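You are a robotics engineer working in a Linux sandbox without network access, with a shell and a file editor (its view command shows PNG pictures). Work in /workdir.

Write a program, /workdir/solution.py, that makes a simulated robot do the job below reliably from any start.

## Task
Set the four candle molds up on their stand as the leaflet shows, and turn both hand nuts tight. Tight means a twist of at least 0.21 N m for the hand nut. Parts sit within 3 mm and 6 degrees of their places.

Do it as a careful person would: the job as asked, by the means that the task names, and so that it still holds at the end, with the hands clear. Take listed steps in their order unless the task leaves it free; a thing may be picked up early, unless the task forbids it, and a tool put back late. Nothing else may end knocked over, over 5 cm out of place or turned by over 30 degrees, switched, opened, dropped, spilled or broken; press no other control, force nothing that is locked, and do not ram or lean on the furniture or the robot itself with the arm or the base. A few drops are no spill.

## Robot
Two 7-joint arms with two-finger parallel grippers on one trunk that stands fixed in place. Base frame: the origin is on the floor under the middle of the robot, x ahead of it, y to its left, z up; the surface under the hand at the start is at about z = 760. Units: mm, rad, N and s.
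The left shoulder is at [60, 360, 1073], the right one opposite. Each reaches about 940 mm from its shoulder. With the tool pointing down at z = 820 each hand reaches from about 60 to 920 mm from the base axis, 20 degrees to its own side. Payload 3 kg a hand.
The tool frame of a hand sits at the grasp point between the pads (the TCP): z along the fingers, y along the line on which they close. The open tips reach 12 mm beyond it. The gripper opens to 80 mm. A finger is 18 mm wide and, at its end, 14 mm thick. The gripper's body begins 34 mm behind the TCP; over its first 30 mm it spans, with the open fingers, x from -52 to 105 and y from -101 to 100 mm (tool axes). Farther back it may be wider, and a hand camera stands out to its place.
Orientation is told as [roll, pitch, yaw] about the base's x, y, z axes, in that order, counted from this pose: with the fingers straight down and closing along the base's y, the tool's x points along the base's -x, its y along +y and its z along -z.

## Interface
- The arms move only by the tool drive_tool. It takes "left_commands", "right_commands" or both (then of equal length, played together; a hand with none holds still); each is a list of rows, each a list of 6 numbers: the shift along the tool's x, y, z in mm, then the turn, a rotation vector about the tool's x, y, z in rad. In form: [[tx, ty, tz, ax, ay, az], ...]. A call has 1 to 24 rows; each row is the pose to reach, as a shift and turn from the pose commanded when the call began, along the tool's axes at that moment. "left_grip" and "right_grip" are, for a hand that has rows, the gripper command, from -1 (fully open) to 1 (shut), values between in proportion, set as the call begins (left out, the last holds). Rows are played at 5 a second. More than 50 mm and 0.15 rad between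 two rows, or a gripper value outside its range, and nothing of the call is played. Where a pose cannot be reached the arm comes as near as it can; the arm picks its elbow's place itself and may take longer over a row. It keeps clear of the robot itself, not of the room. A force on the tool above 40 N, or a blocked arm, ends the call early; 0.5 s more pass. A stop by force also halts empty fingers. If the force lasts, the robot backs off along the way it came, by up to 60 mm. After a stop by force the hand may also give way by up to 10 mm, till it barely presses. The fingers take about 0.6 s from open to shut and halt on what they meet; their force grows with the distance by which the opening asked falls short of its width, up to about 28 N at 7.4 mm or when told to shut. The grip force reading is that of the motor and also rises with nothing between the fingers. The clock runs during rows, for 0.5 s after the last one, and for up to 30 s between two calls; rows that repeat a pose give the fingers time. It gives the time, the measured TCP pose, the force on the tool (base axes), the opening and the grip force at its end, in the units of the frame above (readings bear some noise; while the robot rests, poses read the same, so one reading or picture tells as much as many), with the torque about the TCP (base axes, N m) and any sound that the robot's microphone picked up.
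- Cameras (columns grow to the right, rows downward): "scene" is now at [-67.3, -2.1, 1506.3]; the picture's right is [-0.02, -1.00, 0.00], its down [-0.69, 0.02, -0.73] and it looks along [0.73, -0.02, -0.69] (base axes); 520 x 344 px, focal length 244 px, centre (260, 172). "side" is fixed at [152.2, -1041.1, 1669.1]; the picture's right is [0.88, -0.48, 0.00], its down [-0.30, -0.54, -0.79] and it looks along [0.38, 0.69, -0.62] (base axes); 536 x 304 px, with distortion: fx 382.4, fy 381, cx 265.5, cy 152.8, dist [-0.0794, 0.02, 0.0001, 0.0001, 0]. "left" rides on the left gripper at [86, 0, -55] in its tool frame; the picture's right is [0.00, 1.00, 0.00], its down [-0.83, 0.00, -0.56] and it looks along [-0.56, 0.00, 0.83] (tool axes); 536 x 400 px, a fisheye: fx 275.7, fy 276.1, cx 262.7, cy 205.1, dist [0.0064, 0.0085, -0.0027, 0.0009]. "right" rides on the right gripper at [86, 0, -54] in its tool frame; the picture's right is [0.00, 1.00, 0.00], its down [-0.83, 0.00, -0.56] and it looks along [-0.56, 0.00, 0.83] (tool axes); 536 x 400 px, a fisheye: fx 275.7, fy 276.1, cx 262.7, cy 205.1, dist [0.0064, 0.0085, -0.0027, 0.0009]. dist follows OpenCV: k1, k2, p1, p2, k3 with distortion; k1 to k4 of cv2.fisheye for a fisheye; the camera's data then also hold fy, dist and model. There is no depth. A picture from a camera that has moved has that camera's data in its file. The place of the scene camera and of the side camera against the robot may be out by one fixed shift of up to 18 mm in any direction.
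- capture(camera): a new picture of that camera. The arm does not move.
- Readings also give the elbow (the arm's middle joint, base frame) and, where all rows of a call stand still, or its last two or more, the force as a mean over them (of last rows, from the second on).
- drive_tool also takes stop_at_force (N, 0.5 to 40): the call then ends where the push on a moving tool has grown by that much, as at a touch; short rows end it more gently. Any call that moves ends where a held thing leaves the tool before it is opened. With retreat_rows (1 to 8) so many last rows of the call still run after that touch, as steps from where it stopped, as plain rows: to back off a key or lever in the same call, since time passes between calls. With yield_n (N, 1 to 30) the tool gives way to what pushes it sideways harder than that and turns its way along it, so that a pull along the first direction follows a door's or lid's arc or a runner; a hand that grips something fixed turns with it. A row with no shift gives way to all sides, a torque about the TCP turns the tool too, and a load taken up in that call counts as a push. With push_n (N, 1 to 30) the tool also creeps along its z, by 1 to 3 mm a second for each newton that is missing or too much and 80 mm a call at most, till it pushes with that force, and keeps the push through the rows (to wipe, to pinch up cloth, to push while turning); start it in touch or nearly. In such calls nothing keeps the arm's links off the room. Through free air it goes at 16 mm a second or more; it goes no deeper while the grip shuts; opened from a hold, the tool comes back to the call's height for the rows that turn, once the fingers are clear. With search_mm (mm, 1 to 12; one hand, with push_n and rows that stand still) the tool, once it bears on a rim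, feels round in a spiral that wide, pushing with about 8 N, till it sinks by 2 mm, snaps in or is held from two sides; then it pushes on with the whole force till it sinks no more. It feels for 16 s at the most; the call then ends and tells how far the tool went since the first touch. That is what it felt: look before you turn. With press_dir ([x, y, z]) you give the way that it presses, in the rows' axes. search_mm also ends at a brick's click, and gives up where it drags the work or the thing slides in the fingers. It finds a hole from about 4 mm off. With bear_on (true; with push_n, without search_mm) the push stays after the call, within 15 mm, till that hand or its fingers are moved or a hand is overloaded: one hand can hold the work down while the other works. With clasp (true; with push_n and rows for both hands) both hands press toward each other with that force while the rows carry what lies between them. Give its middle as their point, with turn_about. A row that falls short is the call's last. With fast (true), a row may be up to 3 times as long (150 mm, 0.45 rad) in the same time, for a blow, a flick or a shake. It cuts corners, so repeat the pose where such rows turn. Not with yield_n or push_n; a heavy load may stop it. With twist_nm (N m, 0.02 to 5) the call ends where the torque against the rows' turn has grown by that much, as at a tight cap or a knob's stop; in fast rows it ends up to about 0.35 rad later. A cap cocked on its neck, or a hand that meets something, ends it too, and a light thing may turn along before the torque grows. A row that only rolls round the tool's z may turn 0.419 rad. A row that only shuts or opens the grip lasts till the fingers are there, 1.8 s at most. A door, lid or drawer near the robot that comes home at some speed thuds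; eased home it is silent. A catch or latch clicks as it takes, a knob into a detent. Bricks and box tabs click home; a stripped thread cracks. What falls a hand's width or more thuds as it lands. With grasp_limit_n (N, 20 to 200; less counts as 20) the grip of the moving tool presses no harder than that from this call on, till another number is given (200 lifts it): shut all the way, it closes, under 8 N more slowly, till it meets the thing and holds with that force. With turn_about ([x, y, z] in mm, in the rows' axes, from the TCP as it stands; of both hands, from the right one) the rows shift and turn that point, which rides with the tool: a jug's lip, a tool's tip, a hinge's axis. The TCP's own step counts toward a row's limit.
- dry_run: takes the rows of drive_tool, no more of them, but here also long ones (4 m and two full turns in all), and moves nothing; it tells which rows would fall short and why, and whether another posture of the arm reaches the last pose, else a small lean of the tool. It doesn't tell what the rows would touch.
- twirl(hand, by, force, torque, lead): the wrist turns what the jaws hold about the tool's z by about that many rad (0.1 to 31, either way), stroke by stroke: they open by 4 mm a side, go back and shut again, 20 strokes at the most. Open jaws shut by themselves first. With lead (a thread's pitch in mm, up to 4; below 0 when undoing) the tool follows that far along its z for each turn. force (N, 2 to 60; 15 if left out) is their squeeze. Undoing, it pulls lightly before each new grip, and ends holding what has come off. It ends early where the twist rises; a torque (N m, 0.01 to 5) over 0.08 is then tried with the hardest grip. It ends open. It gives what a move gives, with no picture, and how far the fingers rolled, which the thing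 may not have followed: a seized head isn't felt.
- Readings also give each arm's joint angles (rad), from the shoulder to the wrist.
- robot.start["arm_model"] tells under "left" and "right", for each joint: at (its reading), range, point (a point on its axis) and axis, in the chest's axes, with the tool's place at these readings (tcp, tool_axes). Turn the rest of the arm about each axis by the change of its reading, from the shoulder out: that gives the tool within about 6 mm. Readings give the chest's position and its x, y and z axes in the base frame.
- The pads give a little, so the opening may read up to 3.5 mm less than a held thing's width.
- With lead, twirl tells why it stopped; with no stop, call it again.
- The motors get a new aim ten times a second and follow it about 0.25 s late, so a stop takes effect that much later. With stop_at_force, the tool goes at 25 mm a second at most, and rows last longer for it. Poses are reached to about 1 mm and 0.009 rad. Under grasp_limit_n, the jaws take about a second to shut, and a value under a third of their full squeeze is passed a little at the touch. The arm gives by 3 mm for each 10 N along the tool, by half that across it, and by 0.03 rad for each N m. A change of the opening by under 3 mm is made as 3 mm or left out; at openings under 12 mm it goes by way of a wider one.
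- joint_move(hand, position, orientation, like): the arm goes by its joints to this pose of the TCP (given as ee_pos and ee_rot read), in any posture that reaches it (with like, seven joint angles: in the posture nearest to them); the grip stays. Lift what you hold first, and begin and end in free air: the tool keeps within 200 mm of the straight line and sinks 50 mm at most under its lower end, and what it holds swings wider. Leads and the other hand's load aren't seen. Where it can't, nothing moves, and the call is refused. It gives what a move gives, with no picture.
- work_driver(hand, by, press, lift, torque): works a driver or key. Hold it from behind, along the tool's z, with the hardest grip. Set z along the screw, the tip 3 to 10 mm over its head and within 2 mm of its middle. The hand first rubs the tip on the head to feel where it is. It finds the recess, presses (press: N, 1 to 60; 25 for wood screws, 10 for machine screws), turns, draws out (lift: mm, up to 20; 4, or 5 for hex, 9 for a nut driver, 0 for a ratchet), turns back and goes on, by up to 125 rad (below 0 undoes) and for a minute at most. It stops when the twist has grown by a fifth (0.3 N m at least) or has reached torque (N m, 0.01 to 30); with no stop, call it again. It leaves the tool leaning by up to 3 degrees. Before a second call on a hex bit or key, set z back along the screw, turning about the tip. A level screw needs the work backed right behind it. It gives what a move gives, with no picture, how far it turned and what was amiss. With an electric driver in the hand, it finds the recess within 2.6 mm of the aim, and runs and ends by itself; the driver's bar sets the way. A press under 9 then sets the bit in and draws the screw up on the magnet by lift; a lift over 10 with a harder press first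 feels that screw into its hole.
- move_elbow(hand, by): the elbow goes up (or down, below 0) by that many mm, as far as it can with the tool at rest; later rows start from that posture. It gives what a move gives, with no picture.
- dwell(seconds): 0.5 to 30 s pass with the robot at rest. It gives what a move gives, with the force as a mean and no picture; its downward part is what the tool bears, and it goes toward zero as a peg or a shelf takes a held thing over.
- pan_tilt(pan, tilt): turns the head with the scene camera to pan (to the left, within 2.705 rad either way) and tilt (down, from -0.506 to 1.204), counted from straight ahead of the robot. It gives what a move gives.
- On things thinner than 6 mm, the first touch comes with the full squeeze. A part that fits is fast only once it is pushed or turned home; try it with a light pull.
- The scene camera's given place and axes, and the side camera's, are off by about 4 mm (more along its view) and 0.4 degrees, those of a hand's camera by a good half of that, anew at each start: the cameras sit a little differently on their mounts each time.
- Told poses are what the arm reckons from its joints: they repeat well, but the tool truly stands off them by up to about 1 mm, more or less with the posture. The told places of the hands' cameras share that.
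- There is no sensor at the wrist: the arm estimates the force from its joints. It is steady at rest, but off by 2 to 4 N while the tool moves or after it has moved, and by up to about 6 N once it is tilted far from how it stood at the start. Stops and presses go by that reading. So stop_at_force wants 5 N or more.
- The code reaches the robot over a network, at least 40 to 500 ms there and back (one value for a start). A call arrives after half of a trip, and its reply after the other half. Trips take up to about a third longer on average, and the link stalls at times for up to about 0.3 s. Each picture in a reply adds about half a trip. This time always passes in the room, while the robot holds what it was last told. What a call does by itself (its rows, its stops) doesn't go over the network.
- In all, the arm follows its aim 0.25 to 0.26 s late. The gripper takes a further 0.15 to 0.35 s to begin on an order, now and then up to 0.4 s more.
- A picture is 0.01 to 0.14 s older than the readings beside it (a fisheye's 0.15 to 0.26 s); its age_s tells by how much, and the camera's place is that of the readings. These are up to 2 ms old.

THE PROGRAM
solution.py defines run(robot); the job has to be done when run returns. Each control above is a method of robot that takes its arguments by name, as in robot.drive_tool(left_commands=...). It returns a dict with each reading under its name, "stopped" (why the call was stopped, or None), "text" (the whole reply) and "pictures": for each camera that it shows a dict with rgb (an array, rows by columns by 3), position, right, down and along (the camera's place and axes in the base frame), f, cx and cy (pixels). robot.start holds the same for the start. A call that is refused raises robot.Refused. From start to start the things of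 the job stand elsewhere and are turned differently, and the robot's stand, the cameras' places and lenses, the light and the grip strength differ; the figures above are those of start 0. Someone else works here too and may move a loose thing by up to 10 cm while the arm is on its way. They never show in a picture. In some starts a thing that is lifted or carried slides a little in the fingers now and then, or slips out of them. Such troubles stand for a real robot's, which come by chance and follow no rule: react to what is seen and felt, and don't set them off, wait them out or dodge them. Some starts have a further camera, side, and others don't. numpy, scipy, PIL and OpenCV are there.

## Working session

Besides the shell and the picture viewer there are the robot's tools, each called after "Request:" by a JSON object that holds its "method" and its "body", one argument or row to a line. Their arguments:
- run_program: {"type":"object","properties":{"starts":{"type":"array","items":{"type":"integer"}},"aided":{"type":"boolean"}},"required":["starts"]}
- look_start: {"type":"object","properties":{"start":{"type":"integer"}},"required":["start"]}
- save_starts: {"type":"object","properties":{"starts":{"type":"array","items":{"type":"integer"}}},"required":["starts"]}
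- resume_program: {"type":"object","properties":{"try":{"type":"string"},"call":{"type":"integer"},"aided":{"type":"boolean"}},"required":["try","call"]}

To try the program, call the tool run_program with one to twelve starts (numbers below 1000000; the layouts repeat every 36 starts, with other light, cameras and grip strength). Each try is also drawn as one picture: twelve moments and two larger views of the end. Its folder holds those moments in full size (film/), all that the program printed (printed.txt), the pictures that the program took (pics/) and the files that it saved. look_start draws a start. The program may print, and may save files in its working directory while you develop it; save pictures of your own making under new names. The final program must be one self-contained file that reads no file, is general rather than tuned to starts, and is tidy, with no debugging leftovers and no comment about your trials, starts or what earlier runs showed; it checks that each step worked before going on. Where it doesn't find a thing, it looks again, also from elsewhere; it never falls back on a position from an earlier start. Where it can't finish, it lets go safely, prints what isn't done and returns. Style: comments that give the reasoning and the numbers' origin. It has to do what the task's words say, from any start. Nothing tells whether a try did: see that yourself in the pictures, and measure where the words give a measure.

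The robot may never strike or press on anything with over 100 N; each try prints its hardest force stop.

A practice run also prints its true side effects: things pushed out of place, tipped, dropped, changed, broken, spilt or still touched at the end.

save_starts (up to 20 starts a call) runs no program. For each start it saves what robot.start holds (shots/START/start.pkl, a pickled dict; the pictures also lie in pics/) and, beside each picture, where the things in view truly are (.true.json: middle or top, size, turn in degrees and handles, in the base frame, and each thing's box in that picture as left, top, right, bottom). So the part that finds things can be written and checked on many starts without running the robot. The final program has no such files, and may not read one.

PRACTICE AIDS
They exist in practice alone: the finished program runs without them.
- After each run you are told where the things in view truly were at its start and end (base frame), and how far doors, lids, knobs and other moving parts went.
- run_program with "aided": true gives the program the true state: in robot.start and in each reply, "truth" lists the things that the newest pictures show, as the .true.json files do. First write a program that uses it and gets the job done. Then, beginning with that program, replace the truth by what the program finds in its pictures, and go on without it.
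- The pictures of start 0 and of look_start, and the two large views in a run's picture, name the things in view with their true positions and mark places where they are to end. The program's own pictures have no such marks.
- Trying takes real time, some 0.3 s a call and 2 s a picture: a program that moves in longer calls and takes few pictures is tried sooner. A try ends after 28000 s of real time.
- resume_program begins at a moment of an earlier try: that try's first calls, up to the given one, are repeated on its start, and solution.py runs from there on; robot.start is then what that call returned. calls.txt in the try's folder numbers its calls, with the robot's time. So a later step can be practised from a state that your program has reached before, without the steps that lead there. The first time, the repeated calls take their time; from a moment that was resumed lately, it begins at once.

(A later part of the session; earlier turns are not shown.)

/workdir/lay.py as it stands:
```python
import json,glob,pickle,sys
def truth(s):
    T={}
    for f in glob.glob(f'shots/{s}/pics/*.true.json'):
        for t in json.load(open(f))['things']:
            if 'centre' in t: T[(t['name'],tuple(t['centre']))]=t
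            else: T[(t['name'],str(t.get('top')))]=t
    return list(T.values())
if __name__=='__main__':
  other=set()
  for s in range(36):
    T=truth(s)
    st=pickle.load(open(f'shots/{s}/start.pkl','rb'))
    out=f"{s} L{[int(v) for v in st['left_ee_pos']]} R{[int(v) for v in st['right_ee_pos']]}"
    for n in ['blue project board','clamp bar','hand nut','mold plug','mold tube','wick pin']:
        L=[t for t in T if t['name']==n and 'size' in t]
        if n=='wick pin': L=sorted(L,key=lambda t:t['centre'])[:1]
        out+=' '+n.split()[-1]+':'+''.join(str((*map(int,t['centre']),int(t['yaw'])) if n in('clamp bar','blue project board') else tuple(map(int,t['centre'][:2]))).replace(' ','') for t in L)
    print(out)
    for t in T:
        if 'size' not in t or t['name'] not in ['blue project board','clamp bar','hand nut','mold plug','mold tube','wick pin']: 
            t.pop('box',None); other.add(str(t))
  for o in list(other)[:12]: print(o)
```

```bash
cd /workdir && cat src/b_fit.py
```

```text
# ---------------------------------------------------------------------------
# Pictures, and fitting a part's outline to them
# ---------------------------------------------------------------------------
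class View:
    """A picture of a hand's fisheye camera, with the hand's pose when it was taken."""

    def __init__(self, picture, tool, gap, mount):
        self.rgb = picture["rgb"].astype(np.float32)
        u, _, v = np.linalg.svd(np.array([picture["right"], picture["down"], picture["along"]]).T)
        self.told = Frame(picture["position"], u @ v)
        self.eye = self.told @ mount
        self.tool, self.gap = tool, gap
        self.f = np.array([picture["f"], picture.get("fy", picture["f"])])
        self.c = np.array([picture["cx"], picture["cy"]])
        self.k = np.array(picture.get("dist", [0, 0, 0, 0]), float)

    def bend(self, angle):
        t = angle * angle
        return 1 + t * (self.k[0] + t * (self.k[1] + t * (self.k[2] + t * self.k[3])))

    def project(self, points):
        q = self.eye.into(points)
        r = np.hypot(q[..., 0], q[..., 1]) + 1e-9
        angle = np.arctan2(r, q[..., 2])
        return q[..., :2] * (angle * self.bend(angle) / r)[..., None] * self.f + self.c

    def sample(self, pixels):
        pixels = pixels.astype(np.float32)
        return cv2.remap(self.rgb, pixels[..., 0], pixels[..., 1], cv2.INTER_CUBIC)

    def shows(self, points, margin=6):
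        """Which points lie in the picture and not behind the hand itself."""
        points = np.atleast_2d(points)
        pixels = self.project(points)
        seen = ((pixels > margin) & (pixels < np.array(self.rgb.shape[1::-1]) - margin)).all(-1)
        seen &= np.linalg.norm((pixels - self.c) / self.f, axis=-1) < 1.06   # black corners
        q, eye = self.tool.into(points), self.tool.into(self.eye.p)
        hand = hand_solids(self.gap)
        for solid in hand[:1] + hand[7:]:
            seen &= ~solid.hides(q, eye, 1.0)
        return seen


# Colour mixes that are high on the part's side of an edge; either of a pair may answer.
# They are linear in R, G, B, so blur does not shift the edge, and a colour cast keeps their signs.
RED = np.array([1.0, -1.8, 0.0] * 2)               # a plug against anything else
WOOD = np.array([1.0, 0.0, -1.0] * 2)              # wood against the blue board
METAL = np.array([0.0, 0.0, 1.0] * 2)              # a ring's top against wood
LIGHT = np.array([0.4, 0.4, 0.2] * 2)
PALE = np.array([0.0, 0.0, 1.0, 0.7, 0.0, 0.0])    # brighter than the board or than the desk
ANY = np.zeros(6)                                  # any change of colour


def circle(r, z, mix, y=0.0, n=40):
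    """Edge points as rows of place, direction, outward side and colour mix."""
    a = np.arange(n) * 2 * np.pi / n
    out = np.stack([np.cos(a), np.sin(a), 0 * a], -1)
    return np.hstack([out * r + [0, y, z], np.cross(Z, out), out, np.tile(mix, (n, 1))])


def line(a, b, out, mix, step):
    n = max(2, int(np.linalg.norm(b - a) / step))
    t = (np.arange(n)[:, None] + 1) / (n + 1)
    return np.hstack([a + t * (b - a), np.tile(np.r_[unit(b - a), out, mix], (n, 1))])


def limbs(eye, r, z0, z1, mix, step, y=0.0):
    """The two lines along which a cylinder meets its background."""
    heading = np.arctan2(eye[1] - y, eye[0])
    half = np.arccos(min(1.0, r / (np.hypot(eye[0], eye[1] - y) + 1e-9)))
    sides = [np.array([np.cos(a), np.sin(a), 0]) for a in (heading - half, heading + half)]
    rows = np.vstack([line(s * r + [0, y, z0], s * r + [0, y, z1], s, mix, step) for s in sides])
    return rows if half > 0.2 else rows[:0]


def skyline(rim, eye, up):
    """Of the rim of a top (up 1) or a foot (up -1), the part with just one face in view."""
    ray = eye - rim[:, :3]
    rim = rim[((ray * rim[:, 6:9]).sum(-1) > 0) != (ray[:, 2] * up > 0)]
    rim[:, 8] = up
    return rim


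def drum(eye, r, z0, z1, mix, n):
    return np.vstack([skyline(circle(r, z0, mix, n=n), eye, -1), limbs(eye, r, z0, z1, mix, 2.0),
                      skyline(circle(r, z1, mix, n=n), eye, 1)])


def prism(eye, corners, z0, z1, mix, step):
    ends = np.roll(corners, -1, 0)
    outs = unit(np.cross(ends - corners, Z))
    faces = ((eye - corners) * outs).sum(-1) > 0
    rows = []
    for i, (a, b) in enumerate(zip(corners, ends)):
        rows += [skyline(line(a + z * Z, b + z * Z, outs[i], mix, step), eye, up)
                 for z, up in ((z0, -1), (z1, 1))]
        if faces[i] != faces[i - 1]:
            rows.append(line(a + z0 * Z, a + z1 * Z, outs[i] + outs[i - 1], mix, step))
    return np.vstack(rows)


def rectangle(size):
    return np.array([[1, 1, 0], [-1, 1, 0], [-1, -1, 0], [1, -1, 0]]) * np.array(size)


def outline(kind, eye):
    """The edges that a part shows to an eye, in the part's own frame."""
    rims, marks = [], []     # against the background, and on the part itself
    above, below = bool(eye[2] > HEIGHT[kind]), bool(eye[2] < 0)
    if kind == "board":
        rims = [prism(eye, rectangle(BOARD), 0, BOARD[2], -WOOD, 15.0)]
    elif kind == "stand":
        rims = [prism(eye, rectangle(BASE), BASE_FEET, BASE[2], WOOD, 6.0)]
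        for y in RING_Y:
            marks += [circle(RING_OUT, RING_TOP, METAL, y), circle(RING_IN, RING_TOP, -METAL, y)]
    elif kind == "plug":
        rims = [drum(eye, FLANGE_R, FLANGE_FOOT, FLANGE_H, RED, 60),
                drum(eye, SPIGOT_R, FLANGE_H, SPIGOT_H, RED, 40),
                skyline(circle(PLUG_TOP_R, PLUG_H, RED), eye, 1)]
        marks = above * [circle(FUNNEL_R, PLUG_H, -LIGHT, n=24)]
    elif kind == "tube":
        end, far, up = (TUBE_H, 0, -1) if eye[2] > TUBE_H / 2 else (0, TUBE_H, 1)
        rims = [limbs(eye, TUBE_R, 0, TUBE_H, ANY, 5.0), skyline(circle(TUBE_R, far, ANY), eye, up)]
        if abs(unit(eye - end * Z)[2]) > 0.25 and (above or below):
            marks = [circle(TUBE_R, end, PALE), circle(BORE_R, end, -LIGHT)]
        else:
            rims.append(skyline(circle(TUBE_R, end, ANY), eye, -up))
    elif kind == "pin":
        rims = [drum(eye, KNOB_R, KNOB_FOOT, PIN_H, LIGHT, 24),
                limbs(eye, ROD_R, 0, KNOB_FOOT, ANY, 4.0)]
    elif kind == "bar":
        rims = [prism(eye, rectangle(BAR), 0, BAR[2], WOOD, 6.0)]
        marks = [circle(POUR_R, BAR[2], -LIGHT, y, 30) for y in RING_Y]
        marks += [circle(STUD_HOLE_R, BAR[2], -LIGHT, y, 14) for y in STUD_Y]
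    else:
        a = np.radians(22.5 + 45 * np.arange(8))
        corners = np.stack([np.cos(a), np.sin(a), 0 * a], -1) * NUT_FLAT / np.cos(np.pi / 8)
        rims = [prism(eye, corners, BOSS_H, NUT_H, -PALE, 1.8)]
        marks = [drum(eye, BOSS_R, 0, BOSS_H, WOOD, 24)]
        marks += above * [circle(NUT_HOLE_R, NUT_H, -LIGHT, n=20)]
        marks += below * [circle(NUT_HOLE_R, 0, -LIGHT, n=20)]
    rims = np.vstack(rims)
    if kind == "plug":       # red on red shows nothing
        for solid in SOLIDS[kind]:
            rims = rims[~solid.hides(eye + 2 * (rims[:, :3] - eye), eye, -0.3)]
    edges = np.vstack([rims] + marks)
    for solid in SOLIDS[kind]:
        edges = edges[~solid.hides(edges[:, :3], eye, -0.4)]
    return edges


def visible_edges(view, kind, frame, others):
    """A part's edge points in the base frame, less those that something hides."""
    edges = outline(kind, frame.into(view.eye.p))
    edges = np.hstack([frame.out(edges[:, :3]), edges[:, 3:6] @ frame.R.T,
                       edges[:, 6:9] @ frame.R.T, edges[:, 9:]])
    edges = edges[view.shows(edges[:, :3])]
    # Starting 3 mm toward the eye keeps what a part stands on from hiding it.
    points = edges[:, :3] + 3 * unit(view.eye.p - edges[:, :3])
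    seen = np.ones(len(edges), bool)
    for other_kind, other in others:
        q, eye = other.into(points), other.into(view.eye.p)
        for solid in SOLIDS[other_kind]:
            seen &= ~solid.hides(q, eye, 0.7)
    return edges[seen]


def match_edges(view, edges, window):
    """Looks across each edge for the real one.

    Gives its offset in pixels, how sure that is (0 to 1), and the pixels that the
    edge moves per mm of each base axis.
    """
    points = edges[:, :3]
    pixels = view.project(points)
    slope = np.stack([view.project(points + 0.1 * a) - pixels for a in (X, Y, Z)], -1) * 10
    along = unit(np.einsum("nij,nj->ni", slope, edges[:, 3:6]))
    across = along[:, ::-1] * [1, -1]
    across *= np.sign(np.einsum("ni,nij,nj->n", across, slope, edges[:, 6:9]) + 1e-9)[:, None]
    steps = np.arange(-window - 2, window + 2.01, 0.5)
    strip = sum(view.sample(pixels[:, None] + steps[:, None] * across[:, None] + t * along[:, None])
                for t in (-1, 0, 1)) / 3
    fall = -2 * ndimage.gaussian_filter1d(strip, 1.4, axis=1, order=1, mode="nearest")
    mix = edges[:, 9:].reshape(-1, 2, 3)
    strength = np.where(mix.any((1, 2))[:, None], np.einsum("nsc,nmc->nsm", fall, mix).max(-1),
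                        np.linalg.norm(fall, axis=-1) * 0.6)
    peak = (strength >= np.roll(strength, 1, 1)) & (strength >= np.roll(strength, -1, 1))
    nearness = np.exp(-(steps / window) ** 2) * (np.abs(steps) <= window)
    i = np.clip(np.argmax(strength * peak * nearness, 1), 1, len(steps) - 2)
    n = np.arange(len(i))
    before, top, after = strength[n, i - 1], strength[n, i], strength[n, i + 1]
    offset = steps[i] + 0.25 * np.clip((before - after) / (before - 2 * top + after - 1e-9), -1, 1)
    sure = np.clip((top - 1.5) / 4, 0, 1) * peak[n, i]     # grain makes about 1.5 levels a pixel
    return offset, sure, np.einsum("ni,nij->nj", across, slope)


class Fit:
    """A fitted pose; score is the share of the visible outline that was found on its place."""

    def __init__(self, frame, score, count, mount=None):
        self.frame, self.score, self.count, self.mount = frame, score, count, mount
        self.merit = count * (score - 0.5)     # points found, less points missed


def freedom(shift, spin=(0, 0, 0), axes=np.eye(3)):
    """How far a fit may move a part: mm along and degrees about the given axes."""
    return np.block([[axes * np.array(shift), np.zeros((3, 3))],
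                     [np.zeros((3, 3)), axes * np.radians(spin)]])


def fit(views, kind, frame, free, others=(), windows=(7, 4, 2.5, 2), pivot=None, mount=None):
    """Moves a part's model till its outline lies on the edges in the pictures.

    With a mount given, the camera's seat on the hand is fitted too. Each picture
    may then also be off a little by itself, since the arm's pose is only reckoned.
    """
    pivot = Z * (HEIGHT[kind] / 2 if pivot is None else pivot)
    calibrating = mount is not None
    seat = freedom((3, 3, 3), (0.4, 0.4, 0.4))
    jitter = freedom((0.2, 0.2, 0.2), (0.04, 0.04, 0.04))
    size = 6 + calibrating * 6 * (1 + len(views))
    total, score, count = np.zeros(size), 0.0, 0
    start, views = frame, [copy.copy(v) for v in views]
    for window in windows:
        rows, offsets, sures = [], [], []
        for i, view in enumerate(views):
            edges = visible_edges(view, kind, frame, others)
            if len(edges) == 0:
                continue
            offset, sure, gain = match_edges(view, edges, window)
            row = np.zeros((len(edges), size))
            row[:, :6] = np.hstack([gain, np.cross(edges[:, :3] - frame.out(pivot), gain)]) @ free
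            if calibrating:
                lever = np.cross(edges[:, :3] - view.eye.p, gain)
                camera = -np.hstack([gain @ view.eye.R, lever @ view.eye.R])
                row[:, 6:12], row[:, 12 + 6 * i:18 + 6 * i] = camera @ seat, camera @ jitter
            rows.append(row), offsets.append(offset), sures.append(sure)
        if not rows:
            return Fit(start, 0.0, 0, mount)
        rows, offset, sure = np.vstack(rows), np.hstack(offsets), np.hstack(sures)
        step = np.zeros(size)
        for scale in np.geomspace(window, max(0.5, window / 4), 5):
            weight = sure / (1 + ((offset - rows @ step) / scale) ** 2) ** 2
            step = np.linalg.solve(rows.T @ (rows * weight[:, None]) + np.eye(size),
                                   rows.T @ (offset * weight) - total)
        total += step
        change = free @ total[:6]
        frame = start.moved(spin=change[3:])
        frame.p = start.out(pivot) + change[:3] - frame.R @ pivot
        score = float(np.mean((np.abs(offset - rows @ step) < 1.2) & (sure > 0.15)))
        count = len(offset)
        if calibrating:
            change = seat @ total[6:12]
            fitted = mount @ Frame(change[:3], turn(change[3:]))
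            for i, view in enumerate(views):
                own = jitter @ total[12 + 6 * i:18 + 6 * i]
                view.eye = view.told @ fitted @ Frame(own[:3], turn(own[3:]))
    return Fit(frame, score, count, fitted if calibrating else None)
```

```bash
cd /workdir && cat src/c_hand.py src/d_find.py
```

```text
# ---------------------------------------------------------------------------
# The arms
# ---------------------------------------------------------------------------
DOWN = np.diag([-1.0, 1.0, -1.0])   # the tool's axes with the fingers straight down
STRETCH = 712.0                     # shoulder to wrist; the arm is straight at about 720
ROW_MM, ROW_RAD = 40.0, 0.13        # a little under what a row may take


class Trouble(Exception):
    """A step did not work; the text says what was seen or felt."""


def tool_axes(yaw, lean=0.0):
    """A lean below 0 tips the hand about its closing line so that the camera rides high."""
    return rot_z(yaw) @ turn(-np.radians(lean) * Y) @ DOWN


def swing_to(a, b):
    """The shortest turn that takes direction a to direction b."""
    axis = np.cross(a, b)
    return unit(axis) * np.arctan2(np.linalg.norm(axis), a @ b)


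class Hand:
    """One arm. Rows count from the commanded pose, which no reading gives: aim tracks it."""

    def __init__(self, robot, side):
        self.robot, self.side = robot, side
        self.sign = 1 if side == "left" else -1
        self.shoulder = np.array(robot.start["chest position"]) + [60, 360 * self.sign, 0]
        self.mount, self.sightings = Frame(), []
        self.read(robot.start)
        self.aim = self.pose

    def read(self, reply):
        angles = Rotation.from_euler("xyz", reply[self.side + "_ee_rot"])
        self.pose = Frame(reply[self.side + "_ee_pos"], angles.as_matrix() @ DOWN)
        self.gap = reply[self.side + "_finger_gap"]
        self.stopped, self.said = reply["stopped"], reply["text"]

    def wrist(self, p, z):
        """The wrist's middle: 207 mm behind the TCP and 88 mm across, toward the shoulder."""
        back = p - 207 * z
        to_shoulder = self.shoulder - back
        return back + 88 * unit(to_shoulder - z * (to_shoulder * z).sum(-1, keepdims=True))

    def slack(self, p, z):
        """How many mm of reach are left at this TCP with the fingers along z."""
        return STRETCH - np.linalg.norm(self.wrist(p, z) - self.shoulder, axis=-1)

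    def within(self, frame, spare):
        """The pose, drawn toward the shoulder if it leaves less reach than that."""
        short = max(0.0, spare - self.slack(frame.p, frame.R[:, 2]))
        return frame.moved(short * unit((self.shoulder - frame.p) * [1, 1, 0]))

    def roll(self, p, yaw):
        """Degrees from the middle of the last joint's range, which is 170 either way."""
        d = p - self.shoulder
        return wrap(yaw - np.degrees(np.arctan2(d[..., 1], d[..., 0])) + 44 * self.sign)

    def split(self, frame):
        """A pose's yaw, counted so that the last joint stays in range, and its lean."""
        lean = swing_to(-Z, frame.R[:, 2])
        yaw = Frame(R=turn(-lean) @ frame.R @ DOWN).yaw
        middle = wrap(yaw - self.roll(frame.p, yaw))
        return middle + wrap(yaw - middle), lean @ rot_z(yaw)

    def route(self, start, goal, step):
        """Poses from start to goal. Yaw and lean change apart, so a held part stays upright."""
        (yaw0, lean0), (yaw1, lean1) = self.split(start), self.split(goal)
        spare = min(0.0, *(self.slack(f.p, f.R[:, 2]) for f in (start, goal)))
        count = max(1, int(np.ceil(np.linalg.norm(goal.p - start.p) / step)))
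        while True:
            poses = []
            for t in np.arange(count + 1) / count:
                R = rot_z(yaw0 + t * (yaw1 - yaw0)) @ turn(lean0 + t * (lean1 - lean0)) @ DOWN
                poses.append(self.within(Frame(start.p + t * (goal.p - start.p), R), spare - 3))
            if all(np.linalg.norm(b.p - a.p) < step + 5
                   and np.linalg.norm(turn_of(a.R.T @ b.R)) < ROW_RAD
                   for a, b in zip(poses, poses[1:])):
                return poses[1:]
            count += 1

    def play(self, poses, **options):
        for i in range(0, len(poses), 24):
            steps = [self.aim.inv() @ pose for pose in poses[i:i + 24]]
            rows = [np.r_[s.p, turn_of(s.R)].tolist() for s in steps]
            self.read(self.robot.drive_tool(**{self.side + "_commands": rows}, **options))
            if self.stopped:
                self.aim = self.pose
                return
            self.aim = self.aim @ steps[-1]

    def move(self, *goals, step=ROW_MM):
        """Goes through free air. The arm lags 0.25 s, so it rests two rows at each corner."""
        poses, start = [], self.aim
        for goal in goals:
            poses += self.route(start, goal, step) + [goal] * 2
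            start = goal
        self.play(poses)
        if self.stopped:
            raise Trouble(f"the {self.side} arm was stopped: {self.stopped}")
        if np.linalg.norm(self.pose.p - start.p) > 12:
            self.aim = self.pose
            raise Trouble(f"the {self.side} arm fell short of its goal")

    def feel(self, goal, force):
        """Goes slowly toward the goal; tells whether a touch of that force ended it."""
        self.play(self.route(self.aim, goal, 4.0), stop_at_force=force)
        return bool(self.stopped)

    def grip(self, gap):
        self.play([self.aim] * 3, **{self.side + "_grip": float(np.clip(1 - gap / 40, -1, 1))})

    def look(self):
        """A picture; the camera's told place is steadier than the TCP's, so aim is set by it."""
        picture = self.robot.capture(camera=self.side)["pictures"][self.side]
        view = View(picture, self.pose, self.gap, self.mount)
        self.sightings.append(self.pose.inv() @ view.told)
        camera = Frame(np.mean([s.p for s in self.sightings], 0),
                       Rotation.from_matrix([s.R for s in self.sightings]).mean().as_matrix())
        self.aim = view.tool = view.told @ camera.inv()
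        return view


# ---------------------------------------------------------------------------
# Finding things anywhere on the desk
# ---------------------------------------------------------------------------
CELL = 1.5     # mm; the search covers the desk as far as the arms reach
GRID = np.stack(np.meshgrid(np.arange(500, 980, CELL), np.arange(-720, 480, CELL), 0.0,
                            indexing="ij"), -1)[:, :, 0]

# How a thing stands out from above: the height over the board at which it does, the mix of
# log colours, its shape (half width, half length, corner radius, and the width of the rim that
# counts) and the turns worth trying.
SIGNS = {
    "board": (0, (-1, 0, 1), (BOARD[0], BOARD[1], 0, 40), range(-12, 13, 3)),
    "stand": (BASE[2], (1, 0, -1), (BASE[0], BASE[1], 0, 20), range(-48, 49, 3)),
    "bar": (18, (1, 0, -1), (BAR[0], BAR[1], 0, 12), range(-90, 90, 3)),
    "plug": (13, (1, -1, 0), (19, 19, 19, 19), [0]),
    "nut": (9, (-0.5, 0, -0.5), (14, 14, 14, 14), [0]),
    "tube": (TUBE_H, (0.3, 0.4, 0.3), (TUBE_R, TUBE_R, TUBE_R, 2.5), [0]),
    "lying tube": (16, (0, 0.5, 0.5), (12, 39, 0, 12), range(-90, 90, 15)),
    "pin": (6, (0.5, 1, -0.7), (KNOB_R, KNOB_R, KNOB_R, KNOB_R), [0]),    # a fallen one's knob
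}


def stencil(shape, yaw):
    """Weights that take a shape's mean, less the mean of what lies close round it."""
    wide, long, corner, rim = shape
    band = 2.5 if rim < 4 else 5.0 if wide < 20 else 12.0
    n = int((np.hypot(wide, long) + 2 * band) / CELL)
    xy = np.mgrid[-n:n + 1, -n:n + 1].transpose(1, 2, 0) * CELL @ rot_z(yaw)[:2, :2]
    q = np.abs(xy) - [wide - corner, long - corner]
    d = np.linalg.norm(np.maximum(q, 0), axis=-1) + np.minimum(q.max(-1), 0) - corner
    inside, around = (d <= 0) & (d >= -rim), (d > band / 2) & (d < band * 1.5)
    if rim < 4:      # a tube's bore is darker than its rim too
        around |= (d < -rim - 1) & (d > -rim - 5)
    return (inside / inside.sum() - around / around.sum()).astype(np.float32)


def spots(views, sign, floor, count, allowed=True):
    """The likeliest places of a thing, best first, as frames on the board's level."""
    height, mix, shape, yaws = SIGNS[sign]
    points = GRID + (floor + height) * Z
    total, weights = 0.0, 0.0
    for view in views:
        coarse = points[2::4, 2::4]
        seen = view.shows(coarse.reshape(-1, 3)).reshape(coarse.shape[:2])
        near = (200 / np.linalg.norm(coarse - view.eye.p, axis=-1)) ** 3
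        weight = cv2.resize(seen * near, points.shape[1::-1])
        total += weight * (np.log(np.maximum(view.sample(view.project(points)), 0) + 12) @ mix)
        weights += weight
    # The views agree only on what really lies at this height; the rest is smeared.
    seen = (weights > 0.03).astype(np.float32)
    picture = (total / (weights + 1e-6)).astype(np.float32) * seen
    best, best_yaw = np.full(seen.shape, -9.0), np.zeros(seen.shape)
    for yaw in yaws:
        weight, answer = stencil(shape, yaw), 0.0
        for side in (1, -1):
            part = np.maximum(side * weight, 0)
            cover = cv2.filter2D(seen, -1, part, borderType=cv2.BORDER_CONSTANT)
            mean = cv2.filter2D(picture, -1, part, borderType=cv2.BORDER_CONSTANT) / (cover + 1e-3)
            answer += np.where(cover > 0.6, side * mean, -9)
        best_yaw[answer > best] = yaw
        best = np.maximum(best, answer)
    found, best = [], np.where(allowed, best, -9)
    while len(found) < count and best.max() > 0.08:
        i = np.unravel_index(np.argmax(best), best.shape)
        found.append(Frame(GRID[i] + floor * Z, rot_z(best_yaw[i])))
        best[np.linalg.norm(GRID - GRID[i], axis=-1) < max(20, shape[0] * 1.3)] = -9
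    return found


def nearest_views(views, point, count=3):
    views = [v for v in views if v.shows(point, 15)[0]]
    return sorted(views, key=lambda v: np.linalg.norm(v.eye.p - point))[:count]


def resting_poses(sign, spot, tipped):
    """The poses in which a thing seen at this spot may lie: upright, or any other."""
    if sign == "lying tube":
        R = spot.R @ turn(np.pi / 2 * X)
        return [Frame(spot.p + 12 * Z - R[:, 2] * TUBE_H / 2, R)] * tipped
    if sign == "pin":
        axes = [rot_z(h) @ turn(np.radians(88) * Y) for h in range(0, 360, 10)]
        return [Frame(spot.p + 3 * Z - R[:, 2] * (PIN_H - 8), R) for R in axes] * tipped
    spins = [rot_z(a) for a in ((0, 22.5) if sign == "nut" else (0,))]
    if not tipped:
        lift = {"board": -BOARD[2], "bar": 12}.get(sign, 0)
        return [Frame(spot.p + lift * Z, spot.R @ R) for R in spins]
    if sign not in ("plug", "nut"):
        return []
    # Leaning on the board's edge, on the side, on two rims, or upside down.
    axes = [rot_z(h) @ turn(np.radians(t) * Y) for t in (42, 90, 125) for h in range(0, 360, 45)]
    axes = [R @ spin for R in axes + [turn(np.pi * Y)] for spin in spins]
    return [Frame(spot.p + 9 * Z - R[:, 2] * HEIGHT[sign] / 2, R) for R in axes]


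def best_pose(views, kind, starts, others):
    """Fits from every start, and once more from the best few."""
    def refit(frame, windows):
        spin = {"nut": 15, "stand": 3, "bar": 3, "board": 3}.get(kind, 0)
        if frame.tilt > 1:
            free = freedom((5, 5, 5), (15, 15, spin), frame.R)
        else:
            free = freedom((6, 6, 4), (0, 0, spin))
        return fit(views, kind, frame, free, others, windows, PIN_H - 8 if kind == "pin" else None)
    fits = sorted((refit(s, (9, 5, 2.5)) for s in starts), key=lambda f: -f.score)[:4]
    return max((refit(f.frame, (5, 3, 2, 2)) for f in fits), key=lambda f: f.merit, default=None)
```

```bash
cd /workdir && cat src/e_plan.py; cat t7.py; cat t8.py; cat dev_survey.py
```

```text
# ---------------------------------------------------------------------------
# Choosing grasps
# ---------------------------------------------------------------------------
WIDTH = {"plug": 2 * SPIGOT_R, "tube": 2 * TUBE_R, "pin": 2 * KNOB_R, "nut": 2 * NUT_FLAT,
         "bar": 2 * BAR[0]}
OPEN_BY = 12.0                         # the jaws pass a part this much wider than it is
LEANS = np.arange(-67.5, 31, 7.5)      # of the hand against the part's own axis
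STANDS_UP = {"plug": 37.5, "nut": 22.5, "tube": 7.5}   # let go so far off upright, it settles

# In the board's frame: the desk, and the room kept clear for the things behind the board,
# the shirt on its left and the leaflet, which leans back by 20 degrees.
ROOM = [(Frame(), box(-195, 600, -900, 900, -50, 0)), (Frame(), box(185, 600, -900, 900, 0, 70)),
        (Frame(), box(-195, 600, 540, 900, 0, 105)),
        (Frame((175, 0, 0), turn(0.3 * Y)), box(0, 100, -225, 225, 0, 280))]


def grasp(kind, yaw, lean, above=0.0):
    """The tool's pose in a part's frame. The pads' middle lies 3.5 mm beyond the TCP."""
    a = np.radians(abs(lean))
    hang = 8.5 * np.cos(a) + 9 * np.sin(a)       # from that middle down to the lowest corner
    height = {"plug": FLANGE_H + 1.5 + hang, "nut": BOSS_H + 1 + hang, "tube": TUBE_H - 5,
              "pin": PIN_H - 7, "bar": BAR[2] - 2}[kind]
    R = tool_axes(yaw, lean)
    return Frame(height * Z - (3.5 + above) * R[:, 2], R)


def grasp_yaws(kind):
    return {"bar": (90, -90), "nut": np.arange(0, 360, 45)}.get(kind, np.arange(0, 360, 10))


class Clutter:
    """What the hand must not touch: points on the parts, and the flat things as solids."""

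    def __init__(self, things):
        board = next(frame for kind, frame in things if kind == "board")
        self.flats = [(board @ frame, solid) for frame, solid in ROOM]
        points = []
        for kind, frame in things:
            for solid in SOLIDS[kind]:
                if not solid.rounded:
                    self.flats.append((frame, solid))
                if solid.half[0] < 100:
                    points.append(frame.out(solid.skin(7.0 if solid.rounded else 12.0)))
        self.points = np.vstack(points)

    def clearance(self, hand, P, R, gap):
        """The mm between all this and the hand, for each of many poses close together."""
        solids = hand_solids(gap)
        near = self.points[np.linalg.norm(self.points - P.mean(0), axis=-1) < 190]
        clear = np.full(len(P), 50.0)
        if len(near):
            local = ((near - P[:, None]) @ R).astype(np.float32)
            clear = np.min([s.distance(local).min(1) for s in solids], 0)
        skin = np.vstack([s.skin(7.0 if s.half.max() < 10 else 60.0) for s in solids])
        skin = skin @ R.transpose(0, 2, 1) + P[:, None]
        # The wrist and the forearm behind it, as balls of 65 mm.
        wrist = hand.wrist(P, R[:, :, 2])[:, None]
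        balls = wrist + np.array([0, 70, 140])[:, None] * unit(hand.shoulder - wrist)
        clear = np.minimum(clear, cKDTree(self.points).query(balls)[0].min(1) - 65)
        for frame, solid in self.flats:
            clear = np.minimum(clear, solid.distance(frame.into(skin)).min(1))
            clear = np.minimum(clear, solid.distance(frame.into(balls)).min(1) - 65)
        return clear


def best_poses(hand, poses, gap, clutter, entry=0.0):
    """Of {lean: poses}, the best pose of each lean that has one, as {lean: (cost, pose)}.

    The hand has to reach the pose from so many mm straight above it.
    """
    leans = np.array([lean for lean in poses for _ in poses[lean]])
    flat = [pose for lean in poses for pose in poses[lean]]
    P, R = np.array([f.p for f in flat]), np.array([f.R for f in flat])
    slack = np.minimum(hand.slack(P, R[:, :, 2]), hand.slack(P + entry * Z, R[:, :, 2]))
    roll = np.abs(hand.roll(P, np.degrees(np.arctan2(-R[:, 0, 1], R[:, 1, 1]))))
    camera_low = np.degrees(np.arctan2(-R[:, 2, 0], -R[:, 2, 2]))
    askew = np.degrees(np.arcsin(np.abs(R[:, 2, 1])))      # of the closing line off the level
    ok = np.flatnonzero((slack > 0) & (roll < 152) & (askew < 26) & (camera_low < 35)
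                        & (camera_low > -69))
    if len(ok) == 0:
        return {}
    clear = clutter.clearance(hand, P[ok], R[ok], gap)
    cost = (0.4 * np.maximum(10 - clear, 0) ** 2 + 0.1 * np.maximum(25 - clear, 0)
            + 0.2 * np.maximum(25 - slack[ok], 0) + 0.01 * roll[ok] + 0.5 * askew[ok]
            + 0.003 * camera_low[ok] ** 2 + 0.3 * np.maximum(camera_low[ok], 0))
    best = {}
    for i in np.argsort(cost):
        if clear[i] > 2:
            best.setdefault(leans[ok[i]], (cost[i], flat[ok[i]]))
    return best


def ways_to_take(hand, kind, frame, clutter):
    poses = {lean: [frame @ grasp(kind, yaw, lean) for yaw in grasp_yaws(kind)] for lean in LEANS}
    return best_poses(hand, poses, WIDTH[kind] + OPEN_BY, clutter, 40.0)


def ways_to_put(hand, kind, frame, clutter, entry=40.0):
    """A nut, being round on its stud, may go down at any turn."""
    yaws = grasp_yaws("plug" if kind == "nut" else kind)
    poses = {lean: [frame @ grasp(kind, yaw, lean) for yaw in yaws] for lean in LEANS}
    return best_poses(hand, poses, WIDTH[kind] + 8, clutter, entry)
from t6 import *
ims=[];lab=[]
for run in RUNS:
    V=dataset(run); T=truth(int(run.split('start')[1])%36); vs=[v for v in V if v.tag in('first','r','l')]
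    t0=time.time(); known=[]
    st=best_pose(vs[:1],'stand',resting_poses('stand',spots(vs[:1],'stand',772,1)[0],False),[])
    for side in('right','left'):
        w=[v for v in vs if v.side==side]
        f=fit(w,'stand',st.frame,freedom((6,6,4),(0,0,2)) if side=='right' else freedom((.7,.7,.7),(0,0,.1)),mount=Frame(),windows=(8,6,4,2.5,2,2))
        if side=='right': st=f
        for v in V:
            if v.side==side: v.eye=v.told@f.mount
        print(run,side,f.frame.p,round(f.frame.yaw,2),round(f.score,2),f.count,f.mount.p)
    known.append(('stand',st.frame)); floor=st.frame.p[2]
    for sign,n in(('board',1),('bar',1),('tube',5),('lying tube',2),('plug',5),('nut',3)):
        kind=sign.split()[-1]; allowed=np.ones(GRID.shape[:2],bool)
        for k,fr in known:
            if sign=='board': break
            q=fr.into(GRID+fr.out(Z*HEIGHT[k]/2)[2]*Z); d=np.min([s.distance(q) for s in SOLIDS[k][:1]],0)
            allowed&=d<110 if k=='board' else d>6
        for sp in spots(vs,sign,floor,n,allowed):
            w=nearest_views(vs,sp.p+Z*SIGNS[sign][0],3 if kind not in('board','bar') else 6); o=[]
            for tipped in(False,True):
                f=best_pose(w,kind,resting_poses(sign,sp,tipped),known)
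                if f is None: continue
                o.append(f)
                if f.score>.9: break
            f=max(o,key=lambda f:f.merit); c=f.frame.out(Z*HEIGHT[kind]/2)
            tt=min([t for t in T if t['name']==NAME.get(sign)] or [{'centre':[0,0,0],'tilt':0}],key=lambda t:np.linalg.norm(t['centre']-c))
            print('   ',sign,c,'tilt %.0f'%f.frame.tilt,['%.2f/%d'%(q.score,q.count) for q in o],'err',c-tt['centre'] if np.linalg.norm(c-tt['centre'])<15 else 'FALSE',tt['tilt'])
            if np.linalg.norm(c-tt['centre'])<15 or kind=='board': known.append((kind,f.frame))
            if tt['tilt']>5 and np.linalg.norm(c-tt['centre'])<15:
                cv=nearest_views([v for v in V if len(v.tag)>5],c); q=best_pose(cv,kind,[f.frame],known[:-1]); print('        close',q.frame.out(Z*HEIGHT[kind]/2)-tt['centre'],round(q.frame.tilt),round(q.score,2))
                ims+=[draw(g,v,[(kind,q.frame)],pad=8) for v in cv]
    print('time',time.time()-t0)
sheet(ims,'v/a.png',6,(260,260))
from dbg import *
import sys,time
from lay import truth
np.set_printoptions(precision=1,suppress=True,linewidth=200)
g=load('a_geom.py','b_fit.py','c_hand.py','d_find.py','e_plan.py'); globals().update(g)
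class Rob: start=pickle.load(open('shots/0/start.pkl','rb'))
H={s:Hand(Rob,s) for s in('left','right')}
def layout(s):
    T=truth(s); off=[t for t in T if t['name']=='clamp bar'][0]['centre'][1]+160
    th=[('board',Frame([740,-160+off,760])),('stand',Frame([800,-160+off,772])),('bar',Frame([670,-160+off,784]))]
    for t in T:
        k={'mold plug':'plug','mold tube':'tube','hand nut':'nut','wick pin':'pin'}.get(t['name'])
        if not k: continue
        c=np.array(t['centre']); R=np.eye(3)
        if t['tilt']>5:
            head=180 if c[0]<580 else 90 if c[1]>0 else -90
            R=rot_z(head)@turn(np.radians(t['tilt'])*Y)
        elif k=='nut': R=rot_z(t['yaw']+22.5)
        th.append((k,Frame(c-R[:,2]*HEIGHT[k]/2,R)))
    return th,off
def show(w): return ' '.join('%g:%.0f@%.0f'%(l,w[l][0],w[l][1].yaw) for l in sorted(w))
if __name__=='__main__':
  for off in(-50,0,50,100):
    st=Frame([800,-160+off,772]); base=[('board',Frame([740,-160+off,760])),('stand',st)]
    Zs={'plug':18,'pin':21,'tube':32}
    for kind,have in(('plug',['plug']),('pin',['plug','pin']),('tube',['plug','pin','tube'])):
        for y in RING_Y:
            th=base+[(k,st@Frame([0,yy,Zs[k]])) for k in have for yy in RING_Y if not(k==kind and yy==y)]
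            for h in H:
                t=time.time(); w=ways_to_put(H[h],kind,st@Frame([0,y,Zs[kind]]),Clutter(th),125 if kind=='tube' else 40)
                if w: print(off,kind,y,h,'%.1fs'%(time.time()-t),show(w))

import pickle
def run(robot):
    L,R=Hand(robot,'left'),Hand(robot,'right'); out=[]; T={}
    def v(h,p,yaw,lean,tag):
        g=h.within(Frame(p,tool_axes(yaw,lean)),15); h.move(g); r=robot.capture(camera=h.side); 
        for t in r['truth']:
            if 'size' in t: T[(t['name'],tuple(t['centre']))]=t
        pic=dict(r['pictures'][h.side]); pic.update(tcp=(h.pose.p,h.pose.R),tag=tag,hand=h.side,truth=r['truth']); out.append(pic)
        print(tag,h.side,[l for l in h.said.split('\n') if 'elbow' in l])
    L.move(Frame([660,350,1060],tool_axes(-90)))
    v(R,[680,-170,1040],0,-10,'first')
    o=np.array([800,[t for t in T.values() if t['name']=='clamp bar'][0]['centre'][1],772.])
    for d,yaw,lean in(((-40,0,200),0,0),((-30,-30,190),90,-10),((-10,60,190),180,-25),((-20,-200,200),180,-20),((-110,-330,200),180,-10),((0,-250,200),60,0)):
        v(R,o+d,yaw,lean,'r')
    def close(h,sel,yaws):
        for t in list(T.values()):
            if t['name'] in('mold plug','mold tube','hand nut') and t['tilt']>5 and sel(t['centre'][1]):
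                c=np.array(t['centre']); h.move(Frame([*c[:2],950],tool_axes(yaws[0],-15)))
                for yaw in yaws: v(h,c+[0,0,100],yaw,-15 if abs(yaw)>100 else 0,t['name'])
                h.move(Frame([*c[:2],950],tool_axes(yaws[-1],0)))
    close(R,lambda y:y<-50,(180,90,0))
    R.move(Frame([560,-430,1060],tool_axes(90)))
    for d,yaw,lean in(((-30,300,200),-180,-25),((-120,220,200),-180,-15),((-40,160,200),-110,-10),((-70,180,200),-20,0)):
        v(L,o+d,yaw,lean,'l')
    close(L,lambda y:y>=-50,(-180,-110,-20))
    L.move(Frame([660,350,1060],tool_axes(-90))); print(L.said); print(robot.move_elbow(hand='left',by=100)['text']); print(robot.move_elbow(hand='right',by=100)['text'])
    pickle.dump(out,open('shots.pkl','wb'))
```

```bash
cd /workdir && cat dbg.py lay.py t6.py; ls; ls runs; python3 -c "
from lay import truth
for t in truth(0): print(t)
"
```

```text
import pickle, numpy as np, cv2
from PIL import Image
def load(*names):
    g={}
    exec('\n'.join(open('/workdir/src/'+n).read() for n in names),g)
    return g
def draw(g,view,items,others=(),sc=4,pad=25,size=None):
    im=cv2.resize(np.clip(view.rgb,0,255).astype(np.uint8),None,fx=sc,fy=sc,interpolation=cv2.INTER_CUBIC)
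    allp=[]
    for kind,fr in items:
        e=g['visible_edges'](view,kind,fr,others)
        if not len(e): continue
        off,sure,_=g['match_edges'](view,e,2)
        px=view.project(e[:,:3]); allp.append(px)
        for p,o,s in zip(px,off,sure):
            c=(0,255,0) if abs(o)<1.2 and s>.15 else (255,0,255)
            cv2.circle(im,tuple(int(round(v)) for v in (p+.5)*sc-.5),1,c,-1)
    if allp and pad is not None:
        a=np.vstack(allp); lo=np.maximum(a.min(0)-pad,0); hi=a.max(0)+pad
        im=im[int(lo[1]*sc):int(hi[1]*sc),int(lo[0]*sc):int(hi[0]*sc)]
    return np.ascontiguousarray(im[::-1,::-1])
def sheet(ims,name,cols=4,cell=(390,390),labels=None):
    rows=(len(ims)+cols-1)//cols
    W=np.zeros((rows*cell[1],cols*cell[0],3),np.uint8)
    for k,im in enumerate(ims):
        s=min(cell[0]/im.shape[1],cell[1]/im.shape[0]); im=cv2.resize(im,(int(im.shape[1]*s),int(im.shape[0]*s)),interpolation=cv2.INTER_AREA if s<1 else cv2.INTER_CUBIC)
        y,x=k//cols*cell[1],k%cols*cell[0]; W[y:y+im.shape[0],x:x+im.shape[1]]=im
        if labels: cv2.putText(W,str(labels[k]),(x+3,y+14),0,0.45,(255,255,0),1)
    Image.fromarray(W).save(name)
import json,glob,pickle,sys
def truth(s):
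    T={}
    for f in glob.glob(f'shots/{s}/pics/*.true.json'):
        for t in json.load(open(f))['things']:
            if 'centre' in t: T[(t['name'],tuple(t['centre']))]=t
            else: T[(t['name'],str(t.get('top')))]=t
    return list(T.values())
if __name__=='__main__':
  other=set()
  for s in range(36):
    T=truth(s)
    st=pickle.load(open(f'shots/{s}/start.pkl','rb'))
    out=f"{s} L{[int(v) for v in st['left_ee_pos']]} R{[int(v) for v in st['right_ee_pos']]}"
    for n in ['blue project board','clamp bar','hand nut','mold plug','mold tube','wick pin']:
        L=[t for t in T if t['name']==n and 'size' in t]
        if n=='wick pin': L=sorted(L,key=lambda t:t['centre'])[:1]
        out+=' '+n.split()[-1]+':'+''.join(str((*map(int,t['centre']),int(t['yaw'])) if n in('clamp bar','blue project board') else tuple(map(int,t['centre'][:2]))).replace(' ','') for t in L)
    print(out)
    for t in T:
        if 'size' not in t or t['name'] not in ['blue project board','clamp bar','hand nut','mold plug','mold tube','wick pin']: 
            t.pop('box',None); other.add(str(t))
  for o in list(other)[:12]: print(o)
from dbg import *
import sys,time
from lay import truth
np.set_printoptions(precision=2,suppress=True,linewidth=200)
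g=load('a_geom.py','b_fit.py','c_hand.py','d_find.py'); globals().update(g)
def dataset(run):
    import os
    if os.path.exists(f'runs/{run}/views.pkl'):
        out=[]
        for d in pickle.load(open(f'runs/{run}/views.pkl','rb')):
            v=View.__new__(View); v.__dict__.update({k:(Frame(*x) if isinstance(x,tuple) else x) for k,x in d.items()}); v.rgb=v.rgb.astype(np.float32); out.append(v)
        return out
    out=[]
    for s in pickle.load(open(f'runs/{run}/shots.pkl','rb')):
        v=View(s,Frame(*s['tcp']),80,Frame()); v.tag=s['tag']; v.side=s['hand']; out.append(v)
    return out
RUNS=['008_start9','008_start30','009_start12','009_start17','009_start32','011_start35']
NAME={'plug':'mold plug','tube':'mold tube','nut':'hand nut','pin':'wick pin','bar':'clamp bar','lying tube':'mold tube'}
if __name__=='__main__':
  for run in RUNS:
    V=dataset(run); T=truth(int(run.split('start')[1])%36); vs=[v for v in V if v.tag in('first','r','l')]
    print(run)
    for sign in SIGNS:
        t=time.time(); S=spots(vs if sign!='stand' else vs[:1],sign,772,2 if sign in('board','stand','bar') else 7)
        tr=np.array([t['centre'][:2] for t in T if t['name']==NAME.get(sign)]+[[0,0]])
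        print('  ',sign,'%.1fs'%(time.time()-t),' '.join('%.2f:'%f.strength+('OK%.0f'%d if (d:=np.linalg.norm(tr-f.p[:2],axis=1).min())<12 else '(%d,%d,%d)'%(*f.p[:2],f.yaw)) for f in S))
cam.py
dbg.py
dev_survey.py
lay.py
lib0.py
lib1.py
pics
runs
shots
solution.py
src
start0
t1.py
t2.py
t3.py
t4.py
t5.py
t6.py
t7.py
t8.py
v
003_start0
004_start0
005_start0
006_start0
007_start0
007_start72
008_start12
008_start17
008_start30
008_start35
008_start9
009_start12
009_start17
009_start32
009_start35
010_start35
011_start35
{'name': 'mold plug', 'centre': [741.0, 36.0, 784.0], 'size': [40.0, 40.0, 25.0], 'yaw': -178.0, 'tilt': 0, 'foot_top_z': [772.0, 797.0], 'box': [156, 254, 181, 278]}
{'name': 'wick pin', 'centre': [860.0, -373.0, 837.0], 'size': [13.0, 13.0, 122.0], 'yaw': -90.0, 'tilt': 2, 'foot_top_z': [776.0, 898.0], 'box': [13, 314, 22, 325]}
{'name': 'mold tube', 'centre': [853.0, 77.0, 812.0], 'size': [37.0, 36.0, 80.0], 'yaw': 93.0, 'tilt': 0, 'foot_top_z': [772.0, 852.0], 'box': [183, 294, 212, 340]}
{'name': 'mold plug', 'centre': [878.0, 184.0, 784.0], 'size': [40.0, 40.0, 25.0], 'yaw': 102.0, 'tilt': 0, 'foot_top_z': [772.0, 797.0], 'box': [245, 304, 265, 323]}
{'name': 'wick pin', 'centre': [858.0, -428.0, 837.0], 'size': [13.0, 13.0, 122.0], 'yaw': -90.0, 'tilt': 2, 'foot_top_z': [776.0, 898.0], 'box': [-6, 281, 27, 326]}
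{'name': 'mold tube', 'centre': [738.0, 135.0, 812.0], 'size': [37.0, 36.0, 80.0], 'yaw': -97.0, 'tilt': 0, 'foot_top_z': [772.0, 852.0], 'box': [206, 254, 236, 307]}
{'name': 'mold plug', 'centre': [683.0, 43.0, 784.0], 'size': [40.0, 40.0, 25.0], 'yaw': -7.0, 'tilt': 0, 'foot_top_z': [772.0, 797.0], 'box': [152, 228, 179, 254]}
{'name': 'wick pin', 'centre': [812.0, -373.0, 837.0], 'size': [13.0, 13.0, 122.0], 'yaw': -90.0, 'tilt': 2, 'foot_top_z': [776.0, 898.0], 'box': [-3, 271, 30, 318]}
{'name': 'mold tube', 'centre': [795.0, 55.0, 812.0], 'size': [37.0, 36.0, 80.0], 'yaw': -90.0, 'tilt': 0, 'foot_top_z': [772.0, 852.0], 'box': [164, 275, 198, 325]}
{'name': 'mold plug', 'centre': [632.0, 195.0, 784.0], 'size': [40.0, 40.0, 25.0], 'yaw': 77.0, 'tilt': 0, 'foot_top_z': [772.0, 797.0], 'box': [245, 200, 273, 229]}
{'name': 'wick pin', 'centre': [811.0, -428.0, 837.0], 'size': [13.0, 13.0, 122.0], 'yaw': -90.0, 'tilt': 2, 'foot_top_z': [776.0, 898.0], 'box': [-16, 268, 18, 314]}
{'name': 'mold tube', 'centre': [719.0, 194.0, 812.0], 'size': [37.0, 36.0, 80.0], 'yaw': 86.0, 'tilt': 0, 'foot_top_z': [772.0, 852.0], 'box': [246, 246, 272, 300]}
{'name': 'clamp bar', 'centre': [670.0, -160.0, 789.0], 'size': [316.0, 48.0, 10.0], 'yaw': -90.0, 'tilt': 0, 'foot_top_z': [784.0, 794.0], 'box': [5, 219, 141, 250]}
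{'name': 'hand nut', 'centre': [615.0, -369.0, 780.0], 'size': [32.0, 32.0, 17.0], 'yaw': -125.0, 'tilt': 0, 'foot_top_z': [772.0, 789.0], 'box': [-17, 198, -4, 214]}
{'name': 'hand nut', 'centre': [689.0, -523.0, 780.0], 'size': [32.0, 32.0, 17.0], 'yaw': 98.0, 'tilt': 0, 'foot_top_z': [772.0, 789.0], 'box': [-33, 224, -22, 238]}
{'name': 'blue project board', 'centre': [740.0, -160.0, 780.0], 'size': [730.0, 330.0, 40.0], 'yaw': -90.0, 'tilt': 0, 'foot_top_z': [760.0, 800.0], 'box': [-45, 173, 267, 320]}
```

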